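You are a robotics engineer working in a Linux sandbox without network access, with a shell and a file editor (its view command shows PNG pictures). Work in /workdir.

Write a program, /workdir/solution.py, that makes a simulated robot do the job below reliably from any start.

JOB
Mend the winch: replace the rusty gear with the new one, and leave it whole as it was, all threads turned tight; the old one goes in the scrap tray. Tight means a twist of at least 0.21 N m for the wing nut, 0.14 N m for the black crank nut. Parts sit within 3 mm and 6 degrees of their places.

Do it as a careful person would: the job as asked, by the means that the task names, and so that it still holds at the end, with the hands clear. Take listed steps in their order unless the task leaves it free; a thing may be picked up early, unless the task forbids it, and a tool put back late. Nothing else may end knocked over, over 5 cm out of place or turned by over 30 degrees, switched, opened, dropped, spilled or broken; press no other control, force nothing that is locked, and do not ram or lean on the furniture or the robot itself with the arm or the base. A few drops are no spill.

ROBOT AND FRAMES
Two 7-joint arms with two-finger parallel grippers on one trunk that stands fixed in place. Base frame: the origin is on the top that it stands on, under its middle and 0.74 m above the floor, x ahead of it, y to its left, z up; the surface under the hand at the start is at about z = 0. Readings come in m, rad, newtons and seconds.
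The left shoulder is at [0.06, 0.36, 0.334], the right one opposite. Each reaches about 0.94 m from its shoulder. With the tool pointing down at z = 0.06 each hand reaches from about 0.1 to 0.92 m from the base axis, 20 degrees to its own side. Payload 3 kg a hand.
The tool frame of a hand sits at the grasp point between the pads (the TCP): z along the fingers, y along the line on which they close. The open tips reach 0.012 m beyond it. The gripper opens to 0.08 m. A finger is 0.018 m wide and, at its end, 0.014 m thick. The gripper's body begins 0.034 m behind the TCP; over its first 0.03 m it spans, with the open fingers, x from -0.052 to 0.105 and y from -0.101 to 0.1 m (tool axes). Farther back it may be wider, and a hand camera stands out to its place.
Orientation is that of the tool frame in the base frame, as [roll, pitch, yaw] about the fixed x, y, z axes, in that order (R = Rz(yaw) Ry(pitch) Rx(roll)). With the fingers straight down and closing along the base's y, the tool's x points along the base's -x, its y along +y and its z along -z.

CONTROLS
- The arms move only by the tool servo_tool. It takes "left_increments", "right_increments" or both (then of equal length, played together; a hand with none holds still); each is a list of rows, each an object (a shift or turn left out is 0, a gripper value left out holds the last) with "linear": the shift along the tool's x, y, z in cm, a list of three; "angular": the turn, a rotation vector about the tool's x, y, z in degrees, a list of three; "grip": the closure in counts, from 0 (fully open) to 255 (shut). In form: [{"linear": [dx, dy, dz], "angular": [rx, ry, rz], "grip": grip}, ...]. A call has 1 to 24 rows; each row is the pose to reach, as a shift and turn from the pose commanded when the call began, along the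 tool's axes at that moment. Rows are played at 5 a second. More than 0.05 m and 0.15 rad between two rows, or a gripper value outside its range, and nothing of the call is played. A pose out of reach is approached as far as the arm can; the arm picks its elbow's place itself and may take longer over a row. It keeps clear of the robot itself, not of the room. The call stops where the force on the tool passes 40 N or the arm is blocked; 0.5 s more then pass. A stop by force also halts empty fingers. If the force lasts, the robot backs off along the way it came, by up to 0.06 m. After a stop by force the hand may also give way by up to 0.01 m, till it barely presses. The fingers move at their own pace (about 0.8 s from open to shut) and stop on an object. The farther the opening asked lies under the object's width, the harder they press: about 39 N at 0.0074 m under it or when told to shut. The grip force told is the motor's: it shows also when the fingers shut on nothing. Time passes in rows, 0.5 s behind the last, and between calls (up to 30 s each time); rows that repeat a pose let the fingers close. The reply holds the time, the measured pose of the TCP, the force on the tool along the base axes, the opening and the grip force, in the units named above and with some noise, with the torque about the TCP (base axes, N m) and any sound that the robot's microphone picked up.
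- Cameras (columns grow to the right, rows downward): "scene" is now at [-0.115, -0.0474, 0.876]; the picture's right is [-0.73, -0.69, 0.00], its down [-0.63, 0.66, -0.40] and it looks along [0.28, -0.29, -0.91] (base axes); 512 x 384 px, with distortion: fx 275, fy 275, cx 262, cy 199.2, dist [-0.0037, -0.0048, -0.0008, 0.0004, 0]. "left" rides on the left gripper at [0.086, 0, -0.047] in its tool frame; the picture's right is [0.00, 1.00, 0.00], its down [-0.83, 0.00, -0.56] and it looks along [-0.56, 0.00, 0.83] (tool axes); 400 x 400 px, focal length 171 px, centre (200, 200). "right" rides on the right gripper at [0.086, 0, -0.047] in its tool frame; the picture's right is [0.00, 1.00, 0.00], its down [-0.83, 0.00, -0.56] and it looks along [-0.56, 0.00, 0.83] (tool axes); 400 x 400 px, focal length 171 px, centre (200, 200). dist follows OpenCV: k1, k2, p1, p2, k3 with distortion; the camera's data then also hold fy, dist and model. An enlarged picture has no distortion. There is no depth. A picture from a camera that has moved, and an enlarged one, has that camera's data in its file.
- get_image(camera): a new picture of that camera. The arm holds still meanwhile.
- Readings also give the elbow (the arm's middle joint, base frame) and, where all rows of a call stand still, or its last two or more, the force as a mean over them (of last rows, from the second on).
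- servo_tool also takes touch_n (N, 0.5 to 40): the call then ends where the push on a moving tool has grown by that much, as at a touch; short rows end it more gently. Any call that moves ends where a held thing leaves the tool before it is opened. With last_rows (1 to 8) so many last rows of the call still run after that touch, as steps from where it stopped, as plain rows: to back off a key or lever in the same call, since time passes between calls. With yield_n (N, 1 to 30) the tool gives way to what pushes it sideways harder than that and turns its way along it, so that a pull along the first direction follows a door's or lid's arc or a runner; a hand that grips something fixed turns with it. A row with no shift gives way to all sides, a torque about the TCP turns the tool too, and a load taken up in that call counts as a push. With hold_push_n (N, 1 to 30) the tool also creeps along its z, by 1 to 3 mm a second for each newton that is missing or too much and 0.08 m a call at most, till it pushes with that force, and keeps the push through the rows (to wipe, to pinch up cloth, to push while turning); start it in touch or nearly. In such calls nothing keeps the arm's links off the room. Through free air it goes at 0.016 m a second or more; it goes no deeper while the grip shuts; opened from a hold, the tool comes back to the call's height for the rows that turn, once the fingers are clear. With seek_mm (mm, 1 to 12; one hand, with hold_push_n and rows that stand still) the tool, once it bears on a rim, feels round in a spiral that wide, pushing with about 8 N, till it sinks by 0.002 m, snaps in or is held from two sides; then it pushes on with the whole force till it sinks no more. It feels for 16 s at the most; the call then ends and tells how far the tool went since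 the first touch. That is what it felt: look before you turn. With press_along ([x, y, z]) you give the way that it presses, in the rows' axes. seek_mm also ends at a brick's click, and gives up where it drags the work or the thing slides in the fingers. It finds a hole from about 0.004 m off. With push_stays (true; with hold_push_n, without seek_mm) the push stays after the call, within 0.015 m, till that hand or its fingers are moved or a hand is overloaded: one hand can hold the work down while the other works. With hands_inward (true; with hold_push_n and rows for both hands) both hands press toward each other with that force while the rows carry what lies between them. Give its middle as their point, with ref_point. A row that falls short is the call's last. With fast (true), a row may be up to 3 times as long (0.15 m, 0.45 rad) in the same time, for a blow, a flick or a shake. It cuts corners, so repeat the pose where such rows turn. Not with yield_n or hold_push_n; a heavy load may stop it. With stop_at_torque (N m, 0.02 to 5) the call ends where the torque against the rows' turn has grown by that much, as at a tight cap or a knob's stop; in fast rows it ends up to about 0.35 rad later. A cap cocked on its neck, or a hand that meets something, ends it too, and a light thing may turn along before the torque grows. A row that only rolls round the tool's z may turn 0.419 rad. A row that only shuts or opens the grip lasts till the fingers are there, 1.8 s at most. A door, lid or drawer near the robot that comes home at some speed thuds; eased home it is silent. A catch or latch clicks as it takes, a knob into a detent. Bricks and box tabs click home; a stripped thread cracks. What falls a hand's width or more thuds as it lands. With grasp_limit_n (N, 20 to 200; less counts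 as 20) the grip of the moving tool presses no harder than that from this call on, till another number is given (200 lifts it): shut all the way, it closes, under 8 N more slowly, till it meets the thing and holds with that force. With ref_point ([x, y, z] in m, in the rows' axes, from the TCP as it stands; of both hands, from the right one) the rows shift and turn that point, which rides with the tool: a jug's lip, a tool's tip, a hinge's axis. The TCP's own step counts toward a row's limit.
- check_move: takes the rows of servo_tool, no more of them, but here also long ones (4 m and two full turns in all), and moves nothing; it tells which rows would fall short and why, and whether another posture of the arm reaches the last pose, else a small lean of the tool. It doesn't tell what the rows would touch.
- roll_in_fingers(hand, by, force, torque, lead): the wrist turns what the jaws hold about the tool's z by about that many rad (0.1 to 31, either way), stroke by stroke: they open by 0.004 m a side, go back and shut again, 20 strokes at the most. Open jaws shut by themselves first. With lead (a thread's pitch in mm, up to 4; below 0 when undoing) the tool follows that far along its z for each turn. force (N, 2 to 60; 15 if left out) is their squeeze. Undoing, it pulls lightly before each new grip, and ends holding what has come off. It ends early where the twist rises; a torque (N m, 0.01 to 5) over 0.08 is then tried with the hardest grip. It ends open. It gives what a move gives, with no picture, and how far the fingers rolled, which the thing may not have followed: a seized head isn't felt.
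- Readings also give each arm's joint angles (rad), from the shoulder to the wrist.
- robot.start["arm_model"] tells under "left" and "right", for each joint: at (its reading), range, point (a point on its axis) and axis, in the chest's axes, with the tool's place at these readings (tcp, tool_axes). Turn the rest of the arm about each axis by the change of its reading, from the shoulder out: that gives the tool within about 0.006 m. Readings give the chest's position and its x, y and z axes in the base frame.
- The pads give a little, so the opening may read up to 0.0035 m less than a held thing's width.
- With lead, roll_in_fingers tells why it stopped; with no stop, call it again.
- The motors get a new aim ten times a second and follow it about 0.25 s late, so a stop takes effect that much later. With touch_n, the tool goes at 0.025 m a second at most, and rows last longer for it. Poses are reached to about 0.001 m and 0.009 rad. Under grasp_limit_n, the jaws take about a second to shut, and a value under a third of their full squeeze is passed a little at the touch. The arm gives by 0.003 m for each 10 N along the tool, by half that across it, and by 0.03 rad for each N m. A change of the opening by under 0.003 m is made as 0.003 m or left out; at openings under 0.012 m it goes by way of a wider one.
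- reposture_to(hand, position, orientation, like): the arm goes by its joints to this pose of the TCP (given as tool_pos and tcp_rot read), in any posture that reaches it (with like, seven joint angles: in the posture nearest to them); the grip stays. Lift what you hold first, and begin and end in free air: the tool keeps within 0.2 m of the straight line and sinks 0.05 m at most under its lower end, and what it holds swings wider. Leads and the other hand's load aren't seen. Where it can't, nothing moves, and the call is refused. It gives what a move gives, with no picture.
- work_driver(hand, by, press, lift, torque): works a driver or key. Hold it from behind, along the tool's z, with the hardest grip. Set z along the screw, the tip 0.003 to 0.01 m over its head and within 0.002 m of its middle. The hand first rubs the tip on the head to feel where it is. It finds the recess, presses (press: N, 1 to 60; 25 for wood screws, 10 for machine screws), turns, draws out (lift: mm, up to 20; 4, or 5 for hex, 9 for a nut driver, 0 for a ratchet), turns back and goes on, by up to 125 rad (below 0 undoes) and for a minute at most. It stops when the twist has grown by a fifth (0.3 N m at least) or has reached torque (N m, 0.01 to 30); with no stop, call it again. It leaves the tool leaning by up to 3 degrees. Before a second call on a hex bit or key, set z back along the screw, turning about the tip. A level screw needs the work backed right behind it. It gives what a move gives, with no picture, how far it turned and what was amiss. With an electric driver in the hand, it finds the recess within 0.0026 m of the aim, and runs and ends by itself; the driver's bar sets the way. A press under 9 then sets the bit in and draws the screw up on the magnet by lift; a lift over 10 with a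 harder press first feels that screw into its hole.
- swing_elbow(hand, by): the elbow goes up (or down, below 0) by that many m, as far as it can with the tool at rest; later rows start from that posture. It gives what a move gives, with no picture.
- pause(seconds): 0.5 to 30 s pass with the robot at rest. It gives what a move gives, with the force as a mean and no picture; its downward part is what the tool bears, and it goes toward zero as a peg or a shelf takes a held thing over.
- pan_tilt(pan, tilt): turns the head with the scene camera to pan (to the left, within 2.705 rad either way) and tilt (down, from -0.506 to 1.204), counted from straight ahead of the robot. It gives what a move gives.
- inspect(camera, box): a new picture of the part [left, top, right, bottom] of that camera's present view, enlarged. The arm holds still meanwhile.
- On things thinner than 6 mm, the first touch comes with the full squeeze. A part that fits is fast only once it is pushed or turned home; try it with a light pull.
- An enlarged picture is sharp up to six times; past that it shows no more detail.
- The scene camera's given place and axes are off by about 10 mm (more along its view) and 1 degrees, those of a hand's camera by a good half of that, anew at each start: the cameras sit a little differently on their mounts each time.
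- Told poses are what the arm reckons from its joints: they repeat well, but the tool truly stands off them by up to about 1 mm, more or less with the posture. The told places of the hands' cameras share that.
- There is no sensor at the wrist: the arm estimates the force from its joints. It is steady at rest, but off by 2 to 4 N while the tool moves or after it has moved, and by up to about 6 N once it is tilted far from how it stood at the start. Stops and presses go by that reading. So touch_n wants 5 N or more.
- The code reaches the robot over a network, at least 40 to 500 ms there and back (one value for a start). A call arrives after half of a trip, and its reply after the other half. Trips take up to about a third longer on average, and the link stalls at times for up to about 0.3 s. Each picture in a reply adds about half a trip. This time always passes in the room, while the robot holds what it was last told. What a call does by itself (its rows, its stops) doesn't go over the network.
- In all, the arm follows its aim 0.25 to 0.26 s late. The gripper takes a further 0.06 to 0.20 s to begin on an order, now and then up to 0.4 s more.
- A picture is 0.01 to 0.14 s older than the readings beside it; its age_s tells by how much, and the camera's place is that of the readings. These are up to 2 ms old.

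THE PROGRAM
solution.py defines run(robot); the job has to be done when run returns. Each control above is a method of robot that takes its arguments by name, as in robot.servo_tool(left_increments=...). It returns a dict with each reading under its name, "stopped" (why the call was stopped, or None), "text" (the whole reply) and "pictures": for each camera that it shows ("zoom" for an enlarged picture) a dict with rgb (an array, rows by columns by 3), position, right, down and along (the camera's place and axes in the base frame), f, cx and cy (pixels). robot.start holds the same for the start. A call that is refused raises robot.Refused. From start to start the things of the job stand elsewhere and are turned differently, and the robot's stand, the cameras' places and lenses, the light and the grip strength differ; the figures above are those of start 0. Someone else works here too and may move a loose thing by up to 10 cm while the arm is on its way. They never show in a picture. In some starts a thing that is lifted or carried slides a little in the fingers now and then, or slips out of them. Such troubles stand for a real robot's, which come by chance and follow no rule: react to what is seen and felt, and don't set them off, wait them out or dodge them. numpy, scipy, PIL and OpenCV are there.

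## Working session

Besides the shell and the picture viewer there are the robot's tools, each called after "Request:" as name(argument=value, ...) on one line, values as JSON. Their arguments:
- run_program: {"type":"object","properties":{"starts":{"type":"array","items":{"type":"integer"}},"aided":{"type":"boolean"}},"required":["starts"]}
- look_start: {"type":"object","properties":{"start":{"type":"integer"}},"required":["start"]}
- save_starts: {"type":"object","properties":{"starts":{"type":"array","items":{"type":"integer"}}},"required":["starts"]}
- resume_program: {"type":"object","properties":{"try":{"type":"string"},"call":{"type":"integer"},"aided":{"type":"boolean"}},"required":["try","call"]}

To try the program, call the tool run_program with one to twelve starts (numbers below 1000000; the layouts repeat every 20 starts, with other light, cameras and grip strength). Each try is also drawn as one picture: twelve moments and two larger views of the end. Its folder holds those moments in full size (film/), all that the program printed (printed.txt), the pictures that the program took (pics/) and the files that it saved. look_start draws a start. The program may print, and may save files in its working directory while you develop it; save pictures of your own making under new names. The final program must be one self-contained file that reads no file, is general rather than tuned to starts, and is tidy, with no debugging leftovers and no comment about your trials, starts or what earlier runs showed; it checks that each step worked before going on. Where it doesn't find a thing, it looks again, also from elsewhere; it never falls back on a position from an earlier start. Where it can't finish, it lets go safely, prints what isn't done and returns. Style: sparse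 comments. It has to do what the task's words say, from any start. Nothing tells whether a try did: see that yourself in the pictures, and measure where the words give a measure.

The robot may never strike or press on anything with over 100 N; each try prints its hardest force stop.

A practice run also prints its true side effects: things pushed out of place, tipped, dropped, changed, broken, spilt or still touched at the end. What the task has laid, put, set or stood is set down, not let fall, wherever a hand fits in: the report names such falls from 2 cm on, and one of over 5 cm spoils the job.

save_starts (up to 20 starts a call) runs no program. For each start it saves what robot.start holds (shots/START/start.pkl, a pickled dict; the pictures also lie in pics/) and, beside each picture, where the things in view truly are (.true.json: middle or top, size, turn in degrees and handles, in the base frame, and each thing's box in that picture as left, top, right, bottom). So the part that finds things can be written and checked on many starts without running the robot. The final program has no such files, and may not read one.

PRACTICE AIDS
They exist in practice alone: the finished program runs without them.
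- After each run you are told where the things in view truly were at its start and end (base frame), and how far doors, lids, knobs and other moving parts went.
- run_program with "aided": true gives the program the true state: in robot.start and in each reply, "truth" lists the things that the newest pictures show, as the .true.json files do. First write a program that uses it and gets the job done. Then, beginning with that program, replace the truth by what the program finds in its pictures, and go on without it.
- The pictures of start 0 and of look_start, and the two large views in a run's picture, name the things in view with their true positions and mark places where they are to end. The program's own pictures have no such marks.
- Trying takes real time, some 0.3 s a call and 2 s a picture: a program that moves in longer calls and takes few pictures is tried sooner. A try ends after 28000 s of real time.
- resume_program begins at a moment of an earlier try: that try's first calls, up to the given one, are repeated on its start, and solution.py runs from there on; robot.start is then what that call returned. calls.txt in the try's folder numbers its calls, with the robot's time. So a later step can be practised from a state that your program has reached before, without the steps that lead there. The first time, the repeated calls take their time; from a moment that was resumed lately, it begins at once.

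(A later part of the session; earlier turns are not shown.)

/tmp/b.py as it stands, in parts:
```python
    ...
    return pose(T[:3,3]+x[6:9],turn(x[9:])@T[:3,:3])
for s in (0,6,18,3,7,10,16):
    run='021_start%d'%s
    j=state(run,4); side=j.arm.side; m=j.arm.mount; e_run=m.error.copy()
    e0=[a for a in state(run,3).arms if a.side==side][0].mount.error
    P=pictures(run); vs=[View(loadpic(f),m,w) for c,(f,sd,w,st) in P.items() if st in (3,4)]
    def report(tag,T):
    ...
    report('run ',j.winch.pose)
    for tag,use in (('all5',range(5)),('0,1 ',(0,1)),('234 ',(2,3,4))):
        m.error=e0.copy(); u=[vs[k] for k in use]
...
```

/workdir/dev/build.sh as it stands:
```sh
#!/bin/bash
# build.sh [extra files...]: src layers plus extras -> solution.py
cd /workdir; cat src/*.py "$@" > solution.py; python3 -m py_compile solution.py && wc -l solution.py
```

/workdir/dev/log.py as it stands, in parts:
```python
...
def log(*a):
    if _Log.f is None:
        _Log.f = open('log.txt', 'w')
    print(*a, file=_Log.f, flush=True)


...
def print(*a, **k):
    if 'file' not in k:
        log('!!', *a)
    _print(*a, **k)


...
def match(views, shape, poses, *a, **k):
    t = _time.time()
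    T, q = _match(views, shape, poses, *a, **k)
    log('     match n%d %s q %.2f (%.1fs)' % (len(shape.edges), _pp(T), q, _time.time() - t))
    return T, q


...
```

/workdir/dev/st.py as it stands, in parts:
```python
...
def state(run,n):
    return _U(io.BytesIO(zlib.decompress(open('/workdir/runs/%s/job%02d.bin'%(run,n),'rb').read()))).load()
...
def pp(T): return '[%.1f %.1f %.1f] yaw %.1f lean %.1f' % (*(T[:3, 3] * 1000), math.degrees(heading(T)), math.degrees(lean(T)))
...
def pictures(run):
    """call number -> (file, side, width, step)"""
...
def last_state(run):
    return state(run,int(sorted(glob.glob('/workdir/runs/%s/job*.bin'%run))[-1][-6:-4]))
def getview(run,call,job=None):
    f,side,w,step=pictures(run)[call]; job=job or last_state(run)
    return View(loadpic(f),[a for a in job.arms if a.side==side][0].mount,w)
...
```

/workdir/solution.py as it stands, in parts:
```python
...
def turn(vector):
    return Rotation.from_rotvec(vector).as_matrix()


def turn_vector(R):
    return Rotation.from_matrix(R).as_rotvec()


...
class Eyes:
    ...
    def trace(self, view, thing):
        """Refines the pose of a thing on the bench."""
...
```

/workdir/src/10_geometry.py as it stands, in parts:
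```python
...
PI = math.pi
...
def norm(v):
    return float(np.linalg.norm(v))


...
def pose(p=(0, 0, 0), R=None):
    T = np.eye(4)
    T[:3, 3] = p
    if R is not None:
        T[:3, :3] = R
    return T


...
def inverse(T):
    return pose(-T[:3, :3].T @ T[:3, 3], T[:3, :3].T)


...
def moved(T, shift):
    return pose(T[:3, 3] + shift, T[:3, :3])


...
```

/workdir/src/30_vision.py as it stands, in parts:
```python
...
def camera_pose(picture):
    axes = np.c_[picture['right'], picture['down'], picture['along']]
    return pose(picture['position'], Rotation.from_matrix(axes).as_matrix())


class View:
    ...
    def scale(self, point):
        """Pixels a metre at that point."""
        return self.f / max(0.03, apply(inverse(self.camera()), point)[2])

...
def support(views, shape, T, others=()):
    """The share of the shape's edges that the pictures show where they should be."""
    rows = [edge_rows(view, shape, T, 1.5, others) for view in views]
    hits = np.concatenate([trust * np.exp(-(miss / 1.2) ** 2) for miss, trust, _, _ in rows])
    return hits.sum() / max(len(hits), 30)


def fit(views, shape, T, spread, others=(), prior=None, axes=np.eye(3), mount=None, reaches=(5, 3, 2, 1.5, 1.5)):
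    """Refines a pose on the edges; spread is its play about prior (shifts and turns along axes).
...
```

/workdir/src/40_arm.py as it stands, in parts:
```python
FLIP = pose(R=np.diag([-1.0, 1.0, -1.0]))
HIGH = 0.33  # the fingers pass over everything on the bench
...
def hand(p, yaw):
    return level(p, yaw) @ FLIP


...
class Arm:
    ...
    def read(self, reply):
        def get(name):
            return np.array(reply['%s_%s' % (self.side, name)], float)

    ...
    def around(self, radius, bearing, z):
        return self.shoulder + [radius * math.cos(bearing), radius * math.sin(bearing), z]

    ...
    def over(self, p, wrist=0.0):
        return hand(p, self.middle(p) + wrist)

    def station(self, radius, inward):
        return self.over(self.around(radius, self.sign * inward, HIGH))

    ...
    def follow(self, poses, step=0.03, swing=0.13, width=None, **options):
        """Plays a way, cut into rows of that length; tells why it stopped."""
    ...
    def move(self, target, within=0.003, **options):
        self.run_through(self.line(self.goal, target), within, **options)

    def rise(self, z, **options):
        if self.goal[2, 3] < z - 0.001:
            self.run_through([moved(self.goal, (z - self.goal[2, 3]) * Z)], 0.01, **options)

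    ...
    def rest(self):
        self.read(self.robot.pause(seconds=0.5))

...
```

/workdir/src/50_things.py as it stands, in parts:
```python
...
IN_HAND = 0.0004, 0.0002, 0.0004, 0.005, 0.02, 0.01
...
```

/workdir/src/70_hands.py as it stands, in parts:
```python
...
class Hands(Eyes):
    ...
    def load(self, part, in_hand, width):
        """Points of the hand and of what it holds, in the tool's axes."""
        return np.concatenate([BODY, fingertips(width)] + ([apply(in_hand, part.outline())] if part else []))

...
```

View /workdir/runs/022_start12/film.png

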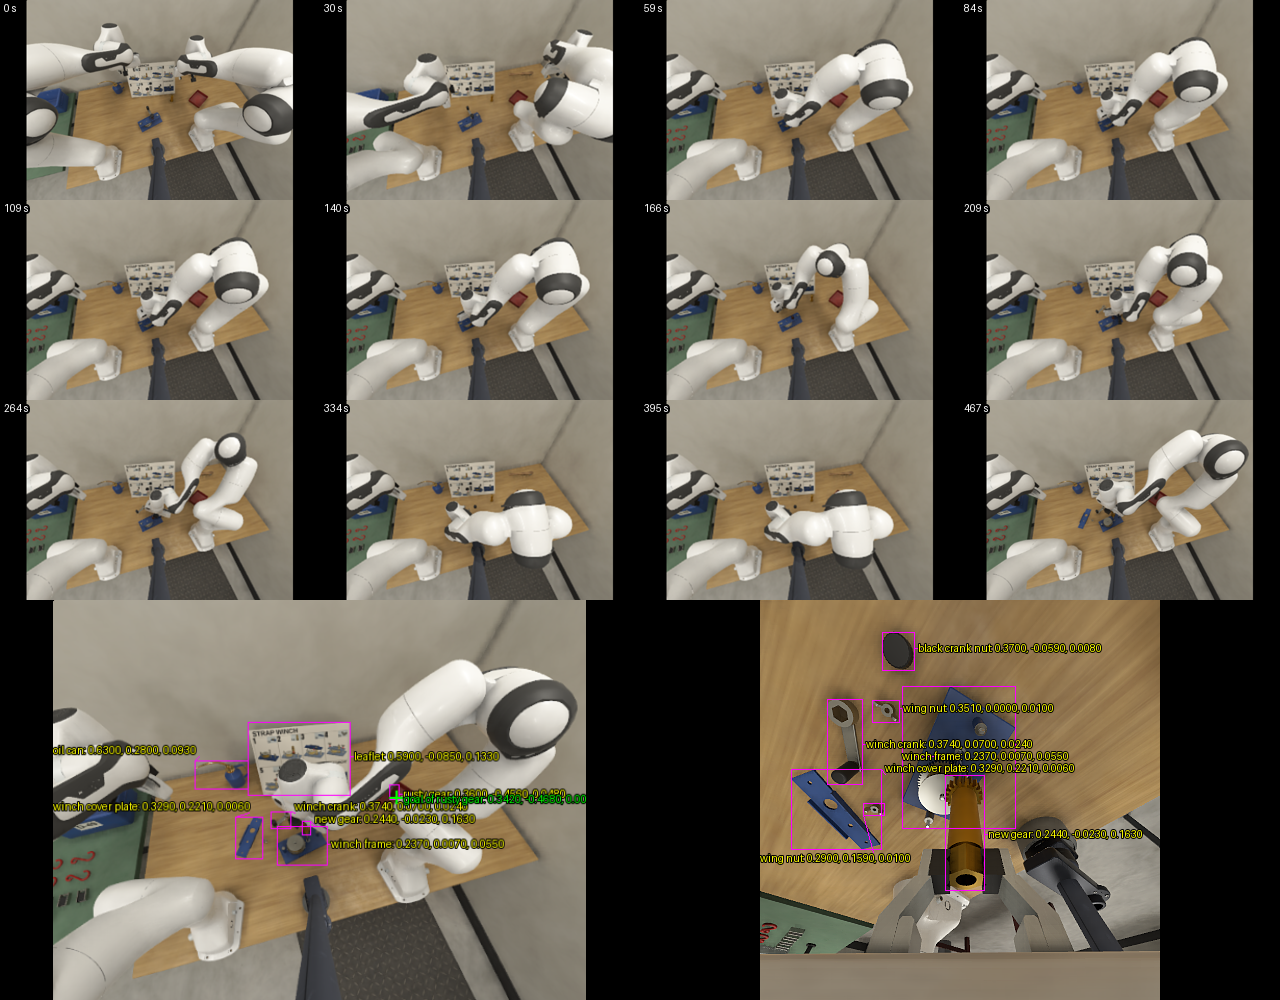

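```bash
cd /workdir; for s in 12 10 16 5; do echo start $s; for st in 3 4 5 6 7; do awk -v a=$st '/^== step/{s=$3} s==a' runs/022_start$s/log.txt | grep -o "q3 [-0-9.]* q7 [-0-9.]*" | awk '{printf "%s/%s ",$2,$4}' | cut -c1-260; echo; done; done; grep -n -B3 -A3 "passed its limit" runs/020_start12/log.txt | cut -c1-220 | head -30
```

```text
start 12
0.85/0.04 0.99/0.32 0.77/-2.05 

1.04/0.62 1.04/0.62 1.08/0.85 1.08/0.85 1.42/-2.19 1.11/0.82 1.19/-2.32 1.04/0.79 1.01/-2.34 0.92/0.79 0.90/-2.35 0.84/0.78 0.81/-2.36 0.78/0.78 0.74/-2.36 0.73/0.78 0.69/-2.37 0.69/0.78 0.65/-2.37 0.67/0.76 0.62/-2.37 0.65/0.77 0.59/-2.38 0.62/0.77 0.57/-2.37

0.44/-1.80 0.64/-0.78 0.64/-0.78 0.61/-0.67 0.61/-0.67 0.64/-0.82 0.52/-2.31 0.55/-2.36 0.53/-2.35 0.53/-2.35 0.59/-2.38 

0.79/-2.52 0.85/-1.07 0.84/-1.08 0.81/-0.60 0.81/-0.60 0.92/-1.28 0.79/1.78 1.26/-0.89 0.98/1.89 1.33/-0.75 1.02/1.89 1.12/1.46 1.12/1.46 1.96/1.49 2.05/1.95 1.96/1.49 1.07/1.39 1.07/1.39 1.34/-0.76 1.04/1.90 1.30/0.18 1.30/0.18 1.75/0.09 2.12/1.93 1.67/-0.76 

2.09/-2.54 1.94/-1.05 1.93/-1.05 2.18/-1.18 2.18/-1.18 2.62/-3.46 2.10/-0.68 2.63/-3.46 2.11/-0.67 2.62/-3.46 2.13/-0.65 2.64/-3.44 2.10/-0.68 2.61/-3.46 2.10/-0.66 2.62/-3.44 2.11/-0.66 2.61/-3.44 2.13/-0.65 2.64/-3.44 2.09/-0.67 2.59/-3.45 2.11/-0.66 2.62/-3

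start 10
0.73/0.36 0.70/0.59 1.10/-1.59 

0.58/0.92 0.58/0.92 0.53/0.98 0.53/0.97 1.08/-1.79 0.55/1.01 1.08/-1.79 0.53/0.99 1.08/-1.80 0.54/1.00 1.08/-1.80 0.55/1.00 1.08/-1.79 0.53/0.99 1.08/-1.80 0.55/0.99 1.08/-1.80 0.53/0.98 1.07/-1.81 0.54/0.99 1.08/-1.81 0.53/0.98 1.08/-1.81 0.56/1.00 1.08/-1.81

1.00/-0.81 0.99/-1.44 0.99/-1.43 0.89/-1.38 0.89/-1.38 1.02/-1.47 0.41/0.55 0.39/0.56 0.29/0.65 0.30/0.63 0.48/0.50 

0.95/-0.13 0.60/1.42 0.60/1.41 0.50/1.50 0.50/1.50 1.02/-1.28 0.52/1.51 1.02/-1.28 0.53/1.52 1.02/-1.29 0.52/1.51 1.03/-1.28 0.54/1.52 1.03/-1.28 0.56/1.53 1.03/-1.28 0.56/1.53 1.05/-1.27 0.57/1.53 1.05/-1.27 0.56/1.53 1.05/-1.27 0.56/1.52 1.06/-1.27 0.58/1.54

1.42/-0.57 0.86/1.76 0.86/1.77 0.68/1.92 0.68/1.91 1.13/-0.92 0.68/1.90 1.12/-0.92 0.66/1.89 1.12/-0.92 0.67/1.90 1.13/-0.92 0.69/1.90 1.13/-0.91 0.67/1.89 1.13/-0.92 0.67/1.88 1.13/-0.92 0.68/1.89 1.13/-0.91 0.69/1.88 1.14/-0.92 0.68/1.89 1.14/-0.92 0.68/1.88

start 16
-0.10/-1.96 0.19/0.37 

0.02/-2.18 0.02/-2.17 0.02/-2.19 0.02/-2.19 0.07/0.79 0.13/-2.36 0.18/0.78 0.21/-2.37 0.26/0.78 0.28/-2.37 0.31/0.78 0.32/-2.36 0.36/0.77 0.35/-2.36 0.39/0.78 0.38/-2.38 0.42/0.78 0.39/-2.38 0.43/0.78 0.39/-2.37 0.44/0.77 0.40/-2.38 0.46/0.78 0.41/-2.38 0.47/0

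0.54/0.37 0.23/-1.16 0.24/-1.10 0.23/-1.07 0.23/-1.07 0.24/-1.13 0.18/-0.94 0.17/-0.93 0.13/-0.93 0.14/-0.94 0.17/-0.95 

0.23/-0.99 0.30/-1.03 0.30/-1.03 0.26/-0.93 0.26/-0.93 -0.15/1.52 0.20/-1.48 -0.27/1.48 0.09/-1.53 -0.37/1.45 -0.01/-1.56 -0.45/1.40 -0.13/-1.60 -0.61/1.32 -0.20/-1.64 -0.73/1.27 -0.33/-1.69 -0.84/1.19 -0.41/-1.72 -0.93/1.13 -0.46/-1.74 -1.02/1.06 -0.52/-1.76 

-0.37/-2.81 -0.58/-1.24 -0.58/-1.24 -0.56/-1.52 -0.56/-1.52 -1.06/1.24 -0.89/-1.77 -1.30/0.85 -1.03/-1.88 -1.35/0.76 -1.05/-1.86 -1.35/0.76 -1.06/-1.87 -1.35/0.76 -1.06/-1.87 -1.36/0.76 -1.15/-1.93 -1.38/0.74 -1.11/-1.86 -1.37/0.76 -1.18/-1.93 -1.38/0.73 -1.15

start 5
0.20/0.50 0.62/-1.71 

0.19/0.73 0.19/0.73 0.18/0.74 0.18/0.74 0.70/-1.99 0.15/0.86 0.70/-2.00 0.15/0.86 0.69/-2.00 0.15/0.85 0.69/-2.00 0.15/0.85 0.69/-2.00 0.14/0.86 0.69/-2.00 0.14/0.86 0.69/-2.00 0.15/0.85 0.69/-2.00 0.14/0.85 0.69/-2.01 0.14/0.85 0.68/-2.00 0.14/0.85 0.69/-2.01

0.23/0.75 0.31/-0.24 0.31/-0.24 0.29/-0.22 0.29/-0.23 0.32/-0.26 0.24/0.28 0.24/0.28 0.19/0.32 0.12/0.38 0.12/0.37 0.20/0.32 

0.34/0.15 0.32/-0.31 0.31/-0.30 0.28/-0.26 0.28/-0.26 0.76/-2.68 0.23/0.13 0.78/-2.66 0.24/0.13 0.80/-2.66 0.26/0.15 0.81/-2.65 0.28/0.16 0.82/-2.64 0.29/0.16 0.84/-2.63 0.30/0.17 0.86/-2.62 0.34/0.18 0.86/-2.62 0.33/0.19 0.88/-2.60 0.35/0.20 0.89/-2.60 0.37/0

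0.73/-0.49 0.46/-0.13 0.46/-0.12 0.42/-0.11 0.42/-0.10 0.84/-2.71 0.36/0.18 0.85/-2.70 0.37/0.20 0.87/-2.70 0.36/0.19 0.86/-2.71 0.38/0.19 0.87/-2.70 0.39/0.20 0.88/-2.70 0.40/0.20 0.89/-2.70 0.41/0.21 0.88/-2.69 0.41/0.21 0.89/-2.69 0.41/0.21 0.88/-2.69 0.41/

157-  #85 servo_tool right=1 t192 [258.6 -61.5 80.5] yaw 104.7 lean 0.2 f[-2. -1.  4.] tq -0.16 w 2.8 q3 0.69 q7 -0.64
158-  #86 servo_tool right=1 t193 [258.6 -61.5 80.5] yaw 104.7 lean 0.2 f[-1.  1.  2.] tq -0.04 w 2.8 q3 0.69 q7 -0.64
159-  #87 servo_tool right=13 t196 [257.1 -61.9 80.7] yaw -168.5 lean 0.2 f[-3.  5. -6.] tq 0.01 w 2.8 q3 0.93 q7 -2.04
160:  #88 servo_tool right=14 t197 [259.0 -61.5 80.7] yaw -168.4 lean 0.3 f[-1.  2.  2.] tq -0.07 w 13.6 q3 0.92 q7 -2.03 STOP stopped in row 2 (right hand): the force on the tool passed its limit at 57 N (the readings a
161-        T winch frame [0.238, 0.012, 0.055] y-76.0 t0 z0.0
162-        T winch cover plate [0.238, 0.012, 0.06] y-76.0 t0 z0.054
163-        T wing nut [0.22, 0.086, 0.067] y-76.0 t0 z0.058 & [0.256, -0.062, 0.068] y12.0 t0 z0.058
```

```bash
cd /workdir; sed -i 's/for s in (0,6,18,3,7,10,16):/for s in (12,5,10,16):/; s/021_start/022_start/' /tmp/b.py; sed -i "s/(('all5',range(5)),('0,1 ',(0,1)),('234 ',(2,3,4)))/(('all',range(len(vs))),('0,1 ',(0,1)),('012 ',(0,1,2)))/; s/if st in (3,4)\]/if st in (3,4)][:3]/" /tmp/b.py; python3 /tmp/b.py; grep -n "def \|seek" dev/base.py | head -60
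```

```text
12 run  mount [ -0.6   4.9  -1.9  -0.5 -12.7  13.1] z -0.0 tilt 0.00 xy dev [3.2 0.5 3.3] z dev [-0.1  0.1 -0.1] fing 0.68
12 all mount [ -1.2   4.1  -0.1  -8.1 -10.9  11.2] z -1.3 tilt 0.17 xy dev [0.1 0.2 0.1] z dev [-0.  -0.  -0.1] fing 0.65
12 0,1  mount [-2.3  4.2  0.2 -6.6 -3.9  2.7] z -1.6 tilt 0.18 xy dev [0.1 0.1 0.4] z dev [-0.  -0.1 -0. ] fing 0.60
12 012  mount [ -1.2   4.1  -0.1  -8.1 -10.9  11.2] z -1.3 tilt 0.17 xy dev [0.1 0.2 0.1] z dev [-0.  -0.  -0.1] fing 0.65
5 run  mount [  5.1  -2.6 -11.4   0.    3.5  -8.1] z -0.0 tilt 0.00 xy dev [0.2 0.1 0.4] z dev [-0.1  0.4 -0.1] fing 0.63
5 all mount [  4.7  -3.  -10.9   0.3   5.9 -10.9] z -0.8 tilt 0.27 xy dev [0.1 0.3 0.1] z dev [-0.   0.5 -0.1] fing 0.92
5 0,1  mount [  5.1  -3.  -10.8  -0.2   3.5  -8.3] z -0.7 tilt 0.26 xy dev [0.1 0.2 0.3] z dev [-0.2  0.4 -0.3] fing 0.92
5 012  mount [  4.7  -3.  -10.9   0.3   5.9 -10.9] z -0.8 tilt 0.27 xy dev [0.1 0.3 0.1] z dev [-0.   0.5 -0.1] fing 0.92
10 run  mount [ 0.7 -7.6  5.5  6.6  2.4  1.7] z -0.0 tilt 0.00 xy dev [0.2 0.2 0.2] z dev [-0.   0.1  0.5] fing 0.76
10 all mount [ 0.5 -7.8  5.8  6.1  3.5  0.4] z -0.2 tilt 0.19 xy dev [0.1 0.  0.1] z dev [-0.2 -0.1  0.3] fing 0.82
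10 0,1  mount [ 0.7 -7.8  5.8  6.6  2.5  1.6] z -0.3 tilt 0.21 xy dev [0.  0.  0.1] z dev [-0.   0.   0.5] fing 0.82
10 012  mount [ 0.5 -7.8  5.8  6.1  3.5  0.4] z -0.2 tilt 0.19 xy dev [0.1 0.  0.1] z dev [-0.2 -0.1  0.3] fing 0.82
16 run  mount [ 2.2 -0.3  4.2  2.1  4.4  3.4] z -0.0 tilt 0.00 xy dev [0.2 0.1 0.3] z dev [-0.1 -0.  -0.4] fing 0.32
16 all mount [ 1.8 -0.2  5.1  6.5  7.2 -4.1] z -1.1 tilt 0.11 xy dev [0.1 0.  0.1] z dev [ 0.   0.  -0.2] fing 0.55
16 0,1  mount [ 1.9 -0.3  5.2  5.6  6.6 -2. ] z -1.0 tilt 0.06 xy dev [0.1 0.  0.2] z dev [-0.1 -0.  -0.3] fing 0.55
16 012  mount [ 1.8 -0.2  5.1  6.5  7.2 -4.1] z -1.1 tilt 0.11 xy dev [0.1 0.  0.1] z dev [ 0.   0.  -0.2] fing 0.55
10:def wrap(a, period=2 * PI):
14:def down(yaw):
19:def cnt(w):
24:    def __init__(self, robot, side):
31:    def az(self, p):
34:    def mid(self, p):
37:    def take(self, r):
51:    def sync(self):
54:    def play(self, poses, **kw):
76:    def go(self, p=None, yaw=None, grip=None, step=0.04, turn=0.14, hold=0, **kw):
88:    def settle(self, p=None, yaw=None):
94:    def jaw(self, g, **kw):
100:    def rest(self, s=0.5):
103:    def zoom(self, P, mag):
111:    def say(self, tag, r=None):
120:def tr(r, *names):
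124:def twist(A, opening):
131:def put(A, spot, z, opening, yaw=None, high=0.16):
140:def arc(p, a, b, g=None):
145:def thing(A, name, near=None):
152:def over(A, xy, yaw, grip=None, high=0.16):
160:def pick_yaw(A, p, y, period, centre=0.0):
```

```bash
cd /workdir; cat > /tmp/a.py <<'E'
import sys; sys.path.insert(0,'/workdir/dev')
from st import *
j=state('022_start10',10); v=getview('022_start10',231,j); p=j.new; arm=j.arm
arm.at=v.tool; arm.held=p; p.in_hand=inverse(hand(p.grip,PI/6))
others=j.around(p); T0=v.tool@p.in_hand
print([pp(T) for s,T in others])
print(support([v],p.shape,T0),support([v],p.shape,T0,others))
for dx in (-1,-.5,0,.5,1):
  for dy in (-.5,0,.5):
    T0=v.tool@pose([dx/1000,dy/1000,0])@p.in_hand
    T=fit([v],p.shape,T0,IN_HAND,others,axes=arm.at[:3,:3],reaches=(3,2,1.5))
    print(dx,dy,'%.2f %.2f'%(support([v],p.shape,T0,others),support([v],p.shape,T,others)),pp(inverse(T)@v.tool@FLIP))
print(v.scale(T[:3,3]),v.scale(v.tool[:3,3]))
E
python3 /tmp/a.py
```

```text
['[339.0 49.4 0.0] yaw -21.1 lean 0.0', '[151.1 -192.2 -0.0] yaw 156.1 lean 0.0', '[156.8 -178.5 0.0] yaw 156.1 lean 0.0', '[390.2 241.1 0.0] yaw -89.9 lean 0.0', '[331.0 220.2 -0.0] yaw 120.1 lean 0.0', '[409.3 -120.1 -0.0] yaw 90.0 lean 0.0', '[250.3 -20.0 -0.0] yaw -119.9 lean 0.0', '[370.0 -79.6 0.0] yaw 89.7 lean 0.0']
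0.6436037967730709 0.6436037967730709
-1 -0.5 0.50 0.71 [-0.8 -0.2 85.0] yaw 30.0 lean 0.2
-1 0 0.73 0.75 [-0.7 -0.4 85.0] yaw 30.0 lean 0.1
-1 0.5 0.40 0.53 [-0.5 -0.6 85.0] yaw 30.0 lean 0.2
-0.5 -0.5 0.49 0.70 [-0.6 -0.1 84.9] yaw 30.0 lean 0.2
-0.5 0 0.73 0.75 [-0.6 -0.3 85.0] yaw 30.0 lean 0.1
-0.5 0.5 0.40 0.52 [-0.4 -0.5 85.0] yaw 30.0 lean 0.1
0 -0.5 0.44 0.67 [-0.5 -0.0 84.9] yaw 30.0 lean 0.3
0 0 0.64 0.73 [-0.4 -0.2 84.9] yaw 30.0 lean 0.3
0 0.5 0.33 0.52 [-0.2 -0.4 84.9] yaw 30.0 lean 0.3
0.5 -0.5 0.40 0.63 [-0.3 0.1 84.9] yaw 30.0 lean 0.5
0.5 0 0.51 0.69 [-0.2 -0.1 84.9] yaw 30.0 lean 0.5
0.5 0.5 0.28 0.52 [-0.1 -0.3 84.9] yaw 30.0 lean 0.5
1 -0.5 0.37 0.55 [0.0 0.3 84.9] yaw 30.0 lean 0.5
1 0 0.45 0.66 [-0.0 -0.0 84.9] yaw 30.0 lean 0.7
1 0.5 0.26 0.47 [0.3 -0.1 84.9] yaw 30.0 lean 0.5
1980.7653002432878 3674.6979484135913
```

```bash
cd /workdir; cat src/*.py dev/log.py > /tmp/cur.py; diff /tmp/cur.py runs/022_start10/solution.py | head -40; cat > /tmp/a.py <<'E'
import sys; sys.path.insert(0,'/workdir/dev')
from st import *
j=state('022_start10',10); v=getview('022_start10',231,j); p=j.new; arm=j.arm
print(p.shape.__dict__.keys(), pp(p.pose))
g=getview('022_start10',225,j)
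j.trace(g,p); print(pp(p.pose))
hold=hand(p.grip,PI/6)
target=p.pose@hold
for lean_ in ((0,0),(0.002,0),(0,0.002)):
  at=pose([.4759,-.2629,.0853],turn(np.array([*lean_,0])))@hand(0*Z,math.radians(60.4))
  off=inverse(at)@target
  p.in_hand=pose(off[:3, 3] * [1, 0, 1], turn(turn_vector(off[:3, :3]) * Y)) @ inverse(hold)
  print(pp(inverse(p.in_hand)@FLIP), support([v],p.shape,v.tool@p.in_hand))
E
python3 /tmp/a.py
```

```text
1449c1449
<                 s += ''.join(' | ' + l for l in r['text'].split('\n') if not l.startswith(('left', 'right', 'chest', 'head', 'clock', 'stopped', 'truth', 'stops so far')) and l.strip())[:200]
---
>                 s += ''.join(' | ' + l for l in r['text'].split('\n') if not l.startswith(('left', 'right', 'chest', 'head', 'clock', 'stopped', 'truth')) and l.strip())[:200]
dict_keys(['spacing', 'roughness', 'edges', 'blunt', 'walls', 'solids']) [475.8 -260.9 -0.0] yaw 33.0 lean 0.0
[476.0 -262.5 -0.0] yaw 30.1 lean 0.0
[-0.4 -0.2 85.3] yaw 30.0 lean 0.0 0.6256791490903182
[-0.4 -0.2 85.3] yaw 30.0 lean 0.1 0.6211073975532071
[-0.4 -0.2 85.3] yaw 30.0 lean 0.1 0.6284583404128434
```

```bash
cd /workdir; cat > /tmp/a.py <<'E'
import sys; sys.path.insert(0,'/workdir/dev')
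from st import *
for run in ('022_start10','022_start12'):
  j=last_state(run); L={}
  for l in open('/workdir/runs/%s/log.txt'%run):
    m=re.match(r'  #(\d+) servo_tool .*? t\d+ (\[.*?\] yaw \S+ lean \S+)',l)
    if m: L[int(m[1])]=m[2]
  for c in list(pictures(run))[-9:]:
    v=getview(run,c,j); print(c,pp(v.tool@FLIP),'|',L.get(c-1))
E
python3 /tmp/a.py
```

```text
211 [469.3 -0.4 134.8] yaw -179.9 lean 34.5 | [470.3 -0.7 135.1] yaw -179.9 lean 34.5
217 [156.4 -178.3 130.4] yaw 66.1 lean 34.5 | [157.0 -178.6 130.4] yaw 66.1 lean 34.6
225 [475.2 -262.0 134.9] yaw 62.6 lean 0.2 | [476.0 -262.3 134.8] yaw 62.6 lean 0.3
231 [364.2 38.7 204.7] yaw 69.1 lean 0.2 | [365.0 38.1 204.9] yaw 69.1 lean 0.3
234 [363.0 31.7 207.0] yaw 68.3 lean 14.6 | [363.2 31.2 206.9] yaw 68.4 lean 14.7
237 [365.4 38.1 199.2] yaw 68.7 lean 0.1 | [365.8 37.7 199.1] yaw 68.7 lean 0.1
243 [389.7 271.6 134.7] yaw 90.0 lean 0.2 | [390.3 271.1 134.7] yaw 90.0 lean 0.2
246 [389.7 270.8 40.5] yaw 90.0 lean 0.2 | [390.2 270.6 40.7] yaw 90.0 lean 0.2
252 [310.0 60.9 134.3] yaw 158.8 lean 0.6 | [311.2 60.2 134.7] yaw 158.8 lean 0.5
184 [229.1 34.3 135.1] yaw 102.2 lean 0.2 | [229.8 35.8 135.4] yaw 102.2 lean 0.1
187 [229.7 32.4 94.5] yaw 102.7 lean 0.3 | [230.2 33.9 94.5] yaw 102.8 lean 0.1
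193 [303.6 234.5 29.9] yaw 150.1 lean 0.3 | [303.3 236.3 30.0] yaw 150.1 lean 0.1
200 [244.7 -26.5 133.5] yaw 133.5 lean 0.3 | [244.8 -24.9 133.6] yaw 133.5 lean 0.5
206 [355.8 -458.4 129.4] yaw 33.2 lean 0.2 | [356.6 -458.1 129.4] yaw 33.2 lean 0.1
214 [397.0 -229.1 135.0] yaw 63.7 lean 0.2 | [397.5 -228.3 135.0] yaw 63.7 lean 0.1
220 [244.5 -25.0 203.9] yaw 132.5 lean 0.3 | [244.5 -23.3 204.1] yaw 132.5 lean 0.2
222 [244.9 -24.6 203.5] yaw 133.0 lean 0.3 | [245.0 -22.4 203.5] yaw 133.0 lean 0.4
224 [244.5 -25.2 203.9] yaw 132.4 lean 0.7 | [244.7 -23.4 204.1] yaw 132.5 lean 0.4
```

```bash
cd /workdir; f=$(ls runs/022_start12/pics/*.json | tail -1); cat $f; echo; cat start0/pics/000_right.json; echo; cat > /tmp/a.py <<'E'
import sys; sys.path.insert(0,'/workdir/dev')
from st import *
for run in ('022_start12','022_start16'):
  j=last_state(run); L={}
  for l in open('/workdir/runs/%s/log.txt'%run):
    m=re.match(r'  #(\d+) servo_tool .*? t\d+ \[(.*?)\] yaw (\S+) lean \S+',l)
    if m: L[int(m[1])]=(np.array(m[2].split(),float),float(m[3]))
  print(j.arm.mount.told)
  for c in list(pictures(run)):
    v=getview(run,c,j)
    if c-1 in L: d=v.tool[:3,3]*1000-L[c-1][0]; print(c,pictures(run)[c][1],L[c-1],d.round(1),(v.tool[:3,:3].T@d).round(1))
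E
python3 /tmp/a.py
```

```text
{"position": [0.3027, -0.087, 0.2518], "right": [-0.7369, -0.676, 0.0045], "down": [-0.5599, 0.6141, 0.5562], "along": [-0.3788, 0.4073, -0.8311], "f": 296.9, "cx": 198.3, "cy": 215.7, "age_s": 0.046}
{"position": [0.3671, -0.4881, 0.4251], "right": [-0.0005, 1.0, 0.003], "down": [0.8277, -0.0014, 0.5611], "along": [0.5611, 0.0028, -0.8277], "f": 170.7, "cx": 200.0, "cy": 200.0, "age_s": 0.048}
[[ 0.0016 -0.8258 -0.564   0.0853]
 [ 1.      0.0026 -0.001  -0.0009]
 [ 0.0023 -0.564   0.8258 -0.0471]
 [ 0.      0.      0.      1.    ]]
5 right (array([ 395.9, -411.2,  329.8]), -57.4) [1.  0.2 0. ] [-0.3  1.  -0. ]
7 right (array([ 309.9, -101.6,  329.5]), 90.0) [-0.4 -1.4 -0. ] [1.4 0.4 0. ]
9 right (array([ 304. , -611.4,  329.4]), 74.7) [-0.9 -1.3  0.1] [ 1.4  0.5 -0.1]
13 left (array([395.8, 410.9, 330.9]), 57.4) [-1.3 -0.4 -0.1] [1.1 0.9 0.1]
15 left (array([310.1, 101.7, 330.1]), -90.2) [ 1.2 -1.8  0.3] [-1.8  1.3 -0.3]
17 left (array([396.2, 410.8, 330.3]), -74.5) [ 1.4 -1.4  0.1] [-1.7  1.  -0.1]
21 right (array([242.5,  13.9, 151.9]), 40.5) [-0.8 -0.4 -0.1] [0.8 0.2 0.1]
23 right (array([241.9,  13.4, 150.9]), 178.0) [ 1.1 -1.7 -0.2] [1.1 1.6 0.2]
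25 right (array([249.1, -15.2, 146.4]), 14.3) [-0.6  0.2  0.1] [ 0.5  0.4 -0.1]
58 right (array([370. , -60.7, 104.3]), 150.2) [ 0.2 -1.9 -0.1] [1.1 1.6 0.1]
66 right (array([245.6, -13.6, 134.8]), 103.5) [-0.5 -1.5 -0.2] [1.3 0.9 0.2]
72 right (array([390.5,  39.5,  33.5]), -150.2) [ 1.1 -0.9 -0.2] [0.5 1.4 0.2]
79 right (array([257.1, -62.3, 135.2]), 102.8) [-0.5 -1.7 -0.2] [1.5 0.8 0.2]
93 right (array([256.6, -63.1, 134.8]), -34.0) [0.5 0.7 0.4] [-0.   0.9 -0.4]
103 right (array([254.9, -63.6, 134.9]), -34.2) [0.4 0.3 0.1] [-0.1  0.5 -0.1]
133 right (array([349.9,  -0.2,  38.6]), 179.8) [ 0.9 -1.5  0.1] [ 0.9  1.5 -0.1]
140 right (array([220.8,  84.1, 134.6]), 102.8) [-1.1 -2.   0. ] [ 1.7  1.5 -0. ]
177 right (array([289.8, 159.9,  39.6]), -149.9) [ 1.3 -1.5 -0.2] [0.3 2.  0.2]
184 right (array([229.8,  35.8, 135.4]), 102.2) [-0.7 -1.5 -0.3] [1.3 1.  0.3]
187 right (array([230.2,  33.9,  94.5]), 102.8) [-0.5 -1.5 -0. ] [1.4 0.8 0. ]
193 right (array([303.3, 236.3,  30. ]), 150.1) [ 0.3 -1.8 -0.1] [1.2 1.4 0.2]
200 right (array([244.8, -24.9, 133.6]), 133.5) [-0.1 -1.6 -0.1] [1.1 1.2 0.1]
206 right (array([ 356.6, -458.1,  129.4]), 33.2) [-0.8 -0.3  0. ] [ 0.8  0.2 -0. ]
214 right (array([ 397.5, -228.3,  135. ]), 63.7) [-0.5 -0.8 -0. ] [0.9 0.1 0. ]
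220 right (array([244.5, -23.3, 204.1]), 132.5) [-0.  -1.7 -0.2] [1.2 1.1 0.2]
222 right (array([245. , -22.4, 203.5]), 133.0) [-0.1 -2.2  0. ] [ 1.5  1.6 -0. ]
224 right (array([244.7, -23.4, 204.1]), 132.5) [-0.2 -1.8 -0.2] [1.2 1.4 0.2]
[[-0.0027 -0.8264 -0.563   0.0849]
 [ 1.     -0.0014 -0.0027  0.0012]
 [ 0.0014 -0.563   0.8264 -0.0473]
 [ 0.      0.      0.      1.    ]]
5 right (array([ 396.2, -410.8,  329.6]), -57.4) [-0.3  0.4  0. ] [ 0.5 -0.1 -0. ]
7 right (array([ 311.1, -101.4,  330.2]), 90.2) [ 0.7  0.2 -0.1] [-0.2 -0.7  0.1]
9 right (array([ 303.2, -611.4,  329.8]), 74.4) [0.7 0.5 0.2] [-0.7 -0.6 -0.2]
13 left (array([396. , 411.2, 329.3]), 57.3) [ 1.3 -0.7  0.1] [-0.1 -1.4 -0.1]
15 left (array([310.4, 101.5, 329.4]), -90.1) [-0.2  2.   0.3] [ 2.  -0.2 -0.3]
17 left (array([366.8, 528.5, 329.4]), -74.5) [-0.4  1.3  0.1] [ 1.3 -0.  -0.1]
20 left (array([305.4,  76.5, 149.6]), -162.9) [1.2 2.4 0.2] [ 1.9 -2.  -0.2]
22 left (array([305.4,  76.9, 149.6]), -25.4) [-0.5  0.4  0.2] [ 0.6  0.1 -0.2]
24 left (array([292.4,  49.4, 145.2]), -178.3) [1.9 1.5 0.1] [ 1.9 -1.5 -0.1]
61 left (array([189.6,  79.1,  35.6]), -29.9) [-0.3  0.4 -0.3] [0.5 0.2 0.3]
68 left (array([292.8,  48.5, 134.5]), -118.4) [-0.3  2.6  0.5] [ 2.2 -1.5 -0.5]
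74 left (array([ 369.4, -119.4,   34.1]), -119.9) [0.3 2.4 0.1] [ 2.2 -1.  -0.1]
81 left (array([270.4,   8.2, 134.8]), -117.7) [0.3 1.9 0.1] [ 1.9 -0.6 -0.1]
119 left (array([349.9, -60.6,  39.7]), 150.2) [ 2.1  1.5 -0.7] [ 1.  -2.4  0.7]
126 left (array([343. , 142.1, 135.3]), -118.0) [0.2 2.4 0.3] [ 2.2 -0.9 -0.3]
163 left (array([349.7, 240.9,  39.2]), -89.7) [-0.4  1.4 -0.2] [ 1.4 -0.4  0.2]
170 left (array([318.6, 101. , 134.7]), -118.1) [ 0.4  2.5 -0.1] [ 2.4 -0.9  0.1]
173 left (array([319.9, 101.7,  94.5]), -118.0) [-0.   2.3  0.3] [ 2.  -1.1 -0.3]
179 left (array([414.6, 265.7,  29. ]), -60.2) [-0.9  0.8 -0.1] [ 1.1 -0.4  0.1]
187 left (array([292.2,  49.7, 134.9]), -87.6) [0.7 1.8 0.2] [ 1.8  0.8 -0.2]
194 left (array([ 152.6, -119.1,  129.3]), -109.2) [0.1 2.3 0.1] [ 2.2 -0.6 -0.1]
202 left (array([ 255.1, -177.4,  134.7]), -138.8) [0.7 2.5 0.1] [ 2.2 -1.4 -0.1]
208 left (array([294. ,  50.4, 204.6]), -88.3) [-0.9  1.9  0.2] [ 1.9 -0.8 -0.2]
211 left (array([292.6,  50.4, 199.4]), -87.9) [-0.2  1.8 -0.2] [ 1.8 -0.2  0.2]
```

```bash
cd /workdir; cat > dev/x_read.py <<'E'


def run(robot):
    out = open('out.txt', 'w')
    arm = Arm(robot, 'right')
    other = Arm(robot, 'left'); other.rise(HIGH); other.move(other.home, 0.01)
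    arm.rise(HIGH)
    rec = []
    for radius, inward in ((0.36, 0.3), (0.5, 0.9)):
        p = arm.station(radius, inward)[:3, 3] + 0.02 * Z
        for wrist in (-2, -1, 0, 1, 2):
            arm.move(arm.over(p, wrist))
            for k in range(2):
                r = robot.inspect(camera='right', box=[150, 150, 250, 250])
                if 'right_tool_pos' in r: arm.read(r)
                pic = r['pictures']['zoom']
                rec.append((arm.at, camera_pose(pic), 'right_tool_pos' in r))
            for k in range(3):
                arm.rest(); rec.append((arm.at, None, True))
        for trial in range(4):
            T = arm.over(p + [0.02 * math.cos(trial * 2), 0.02 * math.sin(trial * 2), 0], trial - 1.5)
            arm.move(moved(T, 0.02 * Z))
            s = ''
            for h in (0.02, 0.012, 0.008, 0.005, 0.003, 0.002):
                if h < 0.02:
                    arm.goal = arm.at
                    arm.follow([moved(T, h * Z)])
                s += ' %s %.2f' % (((arm.at - moved(T, h * Z))[:3, 3] * 1000).round(1), math.degrees(norm(turn_vector(arm.at[:3, :3] @ T[:3, :3].T))))
            arm.follow([moved(T, -0.01 * Z)], 0.005, touch_n=6)
            print(s, '|', ((arm.at - moved(T, -0.01 * Z))[:3, 3] * 1000).round(1), file=out)
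    print(r['right_tool_pos'] if 'right_tool_pos' in r else None, list(r), file=out)
    import pickle
    pickle.dump(rec, open('rec.bin', 'wb'))
E
dev/build.sh dev/x_read.py
```

```text
1427 solution.py
```

Request:
run_program(starts=[12,16], aided=true)

```text
start 12: the program ran to its end; ended at 128 s after 120 calls; force stops 0; side effects: none; picture: runs/023_start12/film.png
truly, at the start (base frame, m): winch frame middle [0.239, 0.015, 0.055], turned -75.0 degrees; new gear middle [0.397, -0.225, 0.044], turned 94.0 degrees; winch cover plate middle [0.239, 0.015, 0.06], turned -75.0 degrees; winch crank middle [0.281, -0.004, 0.106], turned -75.0 degrees; black crank nut middle [0.247, -0.013, 0.108], turned -75.0 degrees; winch scrap top [0.342, -0.468, 0.004], turned -58.0 degrees; leaflet middle [0.59, -0.085, 0.133], turned -98.0 degrees; scrap tray middle [0.342, -0.468, 0.018], turned -58.0 degrees; oil can middle [0.63, 0.28, 0.093], turned -75.0 degrees
truly, at the end (base frame, m): winch frame middle [0.239, 0.015, 0.055], turned -75.0 degrees; new gear middle [0.397, -0.225, 0.044], turned 94.0 degrees; winch cover plate middle [0.239, 0.015, 0.06], turned -75.0 degrees; winch crank middle [0.281, -0.004, 0.106], turned -75.0 degrees; wing nut middle [0.22, 0.088, 0.067], turned -75.0 degrees; wing nut middle [0.259, -0.059, 0.067], turned -75.0 degrees; black crank nut middle [0.247, -0.013, 0.108], turned -75.0 degrees; rusty gear middle [0.247, -0.013, 0.056], turned -75.0 degrees; winch scrap top [0.342, -0.468, 0.004], turned -58.0 degrees; leaflet middle [0.59, -0.085, 0.133], turned -98.0 degrees; oil can middle [0.63, 0.28, 0.093], turned -75.0 degrees

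start 16: the program ran to its end; ended at 165 s after 120 calls; force stops 0; side effects: none; picture: runs/023_start16/film.png
truly, at the start (base frame, m): winch frame middle [0.305, 0.074, 0.055], turned -118.0 degrees; new gear middle [0.255, -0.175, 0.044], turned -40.0 degrees; winch cover plate middle [0.305, 0.074, 0.06], turned -118.0 degrees; winch crank middle [0.323, 0.032, 0.106], turned -118.0 degrees; wing nut middle [0.34, 0.141, 0.067], turned -118.0 degrees; wing nut middle [0.27, 0.007, 0.067], turned -118.0 degrees; black crank nut middle [0.292, 0.048, 0.108], turned -118.0 degrees; winch scrap top [0.112, -0.153, 0.004], turned -169.0 degrees; leaflet middle [0.589, -0.09, 0.133], turned -81.0 degrees; oil can middle [0.63, 0.38, 0.093], turned -75.0 degrees
truly, at the end (base frame, m): winch frame middle [0.305, 0.074, 0.055], turned -118.0 degrees; new gear middle [0.255, -0.175, 0.044], turned -40.0 degrees; winch cover plate middle [0.305, 0.074, 0.06], turned -118.0 degrees; winch crank middle [0.323, 0.032, 0.106], turned -118.0 degrees; wing nut middle [0.34, 0.141, 0.067], turned -118.0 degrees; wing nut middle [0.27, 0.007, 0.067], turned -118.0 degrees; black crank nut middle [0.292, 0.048, 0.108], turned -118.0 degrees; rusty gear middle [0.292, 0.048, 0.056], turned -118.0 degrees; winch scrap top [0.112, -0.153, 0.004], turned -169.0 degrees; leaflet middle [0.589, -0.09, 0.133], turned -81.0 degrees; oil can middle [0.63, 0.38, 0.093], turned -75.0 degrees
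```

```bash
cd /workdir; cat runs/023_start12/out.txt | cut -c1-330; cat runs/023_start16/out.txt | head -8; cat > /tmp/a.py <<'E'
import sys; sys.path.insert(0,'/workdir/dev')
from st import *
for s in (12,16):
  rec=pickle.load(open('/workdir/runs/023_start%d/rec.bin'%s,'rb'))
  A=[];b=[];Ar=[];br=[]
  for k in range(0,len(rec),5):
    g=rec[k:k+5]
    ps=np.array([r[0][:3,3] for r in g]); rs=np.array([turn_vector(r[0][:3,:3]@g[0][0][:3,:3].T) for r in g])
    M=inverse(g[1][0])@g[1][1]
    if k==0: M0=M
    print(s,g[0][2],'sd',(ps.std(0)*1000).round(2),(rs.std(0)*1000).round(2),'mount',(M[:3,3]*1000).round(1),(turn_vector(M[:3,:3]@M0[:3,:3].T)*1000).round(1), 'cam', ((g[0][1]-g[1][1])[:3,3]*1000).round(1))
E
python3 /tmp/a.py
```

```text
 [ 0.4  0.  -0. ] 0.17 [-0.6  0.2 -0.2] 0.28 [0.2 0.1 0.2] 0.30 [ 0.4  0.  -0.1] 0.47 [-0.4  0.2 -0. ] 0.48 [ 0.7 -0.5 -0. ] 0.30 | [ 0.8 -0.5 -0.5]
 [ 0.  -0.3 -0.5] 0.26 [ 0.3 -0.7  0.6] 0.26 [-0.6  0.6 -0.6] 0.33 [0.6 0.  0.3] 0.40 [-0.3 -0.5  0.1] 0.22 [-0.2  0.4 -0. ] 0.33 | [ 0.   0.3 -0.7]
 [ 0.4  0.3 -0.2] 0.29 [ 0.2 -0.8 -0.1] 0.26 [-0.2  0.5  0.2] 0.26 [-0.5 -0.6 -0. ] 0.40 [0.7 0.4 0.1] 0.27 [-0.  -0.4 -0.6] 0.52 | [-0.1 -0.3 -0.3]
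 [-0.3 -0.6 -0.7] 0.39 [0.3 0.  0.3] 0.39 [ 0.2  0.2 -0. ] 0.41 [0.3 0.3 0.2] 0.41 [ 0.2 -0.2 -0.2] 0.55 [-0.5 -0.1 -0.5] 0.20 | [-0.8  0.2  0.2]
 [ 0.2 -0.3  0.9] 0.31 [ 0.1  0.  -0.3] 0.20 [0.1 0.1 0.2] 0.20 [-0.2  0.2 -0.1] 0.25 [-0.2 -0.2 -0.5] 0.25 [-0.4  0.   0.7] 0.30 | [-0.5  0.1  0.3]
 [ 0.  -0.2  0.1] 0.29 [ 0.  -0.   0.3] 0.32 [0.1 0.3 0.3] 0.56 [ 0.1  0.1 -0.4] 0.44 [0.  0.1 0.3] 0.38 [ 0.   0.5 -0.3] 0.41 | [-0.1  0.1 -0.5]
 [-0.4  0.1 -0.3] 0.32 [-0.   0.2 -0.2] 0.44 [ 0.1 -0.6 -0.5] 0.44 [-0.2  0.4  0.5] 0.47 [0.2 0.3 0.4] 0.32 [0.2 0.5 0.1] 0.44 | [-0.3 -0.3 -0.2]
 [-0.1  0.  -0.6] 0.59 [-0.  -0.3  0.4] 0.59 [-0.  -0.1  0.2] 0.19 [ 0.2  0.4 -0.6] 0.19 [0.4 0.2 0.6] 0.19 [ 0.1 -0.3 -0.2] 0.65 | [-0.  -0.6 -0.2]
None ['stopped', 'text', '4.00 times; it has an f, cx and cy of its own', 'truth', 'pictures']
 [0.3 0.5 0.3] 0.20 [-0.1  0.  -0.9] 0.12 [0.1 0.1 0.8] 0.35 [-0.2 -0.6 -0.2] 0.23 [-0.   0.5  0.1] 0.25 [ 0.1  0.1 -0.6] 0.35 | [-0.  -0.7 -0.8]
 [-0.4 -0.1 -0.4] 0.34 [0.4 0.  1.1] 0.49 [ 0.2 -1.  -1.1] 0.32 [0.1 0.7 0.9] 0.26 [-0.1 -0.4 -0.3] 0.26 [-0.1  0.6 -0.4] 0.61 | [ 0.  -0.3 -0.4]
 [0.1 0.1 0.4] 0.31 [-0.6  0.  -0.5] 0.27 [ 0.3  0.1 -0.1] 0.37 [ 0.1 -0.2 -0.3] 0.36 [0.3 0.  0.1] 0.27 [ 0.1 -0.2  0.1] 0.16 | [-0.5 -0.1  0. ]
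 [-0.8  0.4 -0.2] 0.31 [0.5 0.3 0.5] 0.31 [ 0.5 -0.5 -0.5] 0.31 [-0.7 -0.6  0.6] 0.27 [ 0.4  0.4 -0.1] 0.27 [ 0.7  0.2 -0.1] 0.27 | [0.2 0.1 0.1]
 [-0.2  0.3  1.6] 0.46 [ 0.2 -0.6  0.2] 0.21 [ 0.1  0.2 -0.1] 0.21 [-0.1  0.1 -0.3] 0.49 [-0.  -0.2  0.2] 0.24 [-0.  -0.1  0.2] 0.16 | [-0.2 -0.1 -0.2]
 [-0.6 -0.   0.5] 0.39 [ 0.5  0.1 -0.8] 0.36 [0.2 0.2 0.6] 0.43 [-0.5  0.2 -0.3] 0.43 [-0.3  0.1  0.2] 0.36 [0.5 0.4 0.6] 0.54 | [ 0.5 -0.2 -0.3]
 [ 0.4 -0.1  0.1] 0.53 [ 0.1 -0.1 -0.4] 0.09 [ 0.1 -0.3  0.3] 0.09 [-0.  -0.1  0.4] 0.09 [-0.1 -0.2 -0.4] 0.17 [-0.3  0.8  0.3] 0.44 | [0.3 0.6 0.1]
 [ 0.5  0.8 -1. ] 0.63 [-0.6 -0.5  1. ] 0.53 [-0.   0.3 -0.7] 0.47 [0.1 0.5 0.5] 0.41 [ 0.5 -0.7  0.2] 0.42 [-0.5 -0.3 -0.2] 0.47 | [-0.6  0.  -0.4]
12 False sd [0.05 0.1  0.  ] [1.02 0.29 1.47] mount [ 85.2  -0.3 -47.6] [0. 0. 0.] cam [ 0.1  0.  -0.1]
12 False sd [0.05 0.05 0.05] [0.   0.   1.47] mount [ 85.5  -0.4 -47.5] [ 1.9 -0.9  3.9] cam [ 0.  -0.1  0. ]
12 False sd [0.   0.05 0.15] [0.   0.   2.45] mount [ 86.2  -0.4 -47.1] [3.1 1.3 5.1] cam [ 0.1 -0.1  0. ]
12 False sd [0.05 0.   0.05] [0. 0. 0.] mount [ 86.6  -0.3 -47.3] [0.4 2.2 1.4] cam [0. 0. 0.]
12 False sd [0.   0.   0.05] [0.44 1.   1.96] mount [ 86.2   0.8 -47.2] [-1.9  0.8  3.5] cam [0.  0.1 0. ]
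12 False sd [0.05 0.05 0.07] [0.55 0.18 2.45] mount [ 85.5  -0.9 -47.3] [ 1.9 -1.5 -1.1] cam [ 0.1  0.2 -0.1]
12 False sd [0.1  0.   0.26] [0.   0.   1.47] mount [ 86.3  -0.4 -46.7] [ 2.  -0.9  3.5] cam [ 0.1 -0.1  0.3]
12 False sd [0.   0.05 0.2 ] [0.11 0.97 1.47] mount [ 86.6   0.  -46.9] [0.3 2.4 2.8] cam [ 0.1 -0.1  0. ]
12 False sd [0.05 0.   0.05] [0.88 0.43 1.96] mount [ 86.    1.  -47.3] [0.9 1.4 3.9] cam [0.1 0.1 0. ]
12 False sd [0.05 0.   0.  ] [0.   0.   1.47] mount [ 85.3   0.8 -47.1] [-0.5 -0.2  3. ] cam [0.  0.1 0. ]
16 False sd [0.15 0.2  0.  ] [0.56 1.54 2.45] mount [ 86.3   1.  -47.3] [0. 0. 0.] cam [ 0.  -0.1  0. ]
16 False sd [0. 0. 0.] [0.   0.   2.45] mount [ 85.4   1.1 -47.1] [-2.7  0.8  9.2] cam [0.  0.  0.1]
16 False sd [0.   0.05 0.  ] [0.   0.   2.45] mount [ 85.4   0.5 -47.2] [-2.3  0.2  8.4] cam [ 0.1 -0.1  0.1]
16 False sd [0.05 0.05 0.  ] [0.24 0.43 1.47] mount [ 85.4  -0.1 -47.3] [-3.4  1.1  7.7] cam [0.1 0.  0.1]
16 False sd [0.   0.   0.05] [0.   0.   0.49] mount [ 85.8  -0.6 -47.3] [-3.8  0.2  5.1] cam [0. 0. 0.]
16 False sd [0.   0.05 0.24] [0.93 0.3  0.49] mount [ 85.9   0.4 -48.2] [-4.   0.   3.1] cam [0.1 0.2 0.5]
16 False sd [0.   0.05 0.05] [0.   0.   1.47] mount [ 85.4   0.4 -47.6] [-3.   0.7  7.8] cam [0. 0. 0.]
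16 False sd [0.05 0.05 0.  ] [0. 0. 0.] mount [ 85.4  -0.4 -47.6] [-2.1  1.5  5. ] cam [0. 0. 0.]
16 False sd [0. 0. 0.] [0.35 0.72 1.96] mount [ 85.3  -0.3 -47.2] [-2.7  1.4  7.9] cam [0.1 0.  0. ]
16 False sd [0.05 0.04 0.1 ] [0.25 0.42 1.47] mount [ 86.   -0.1 -47. ] [-3.2  0.2  7.4] cam [-0.1  0.1  0.1]
```

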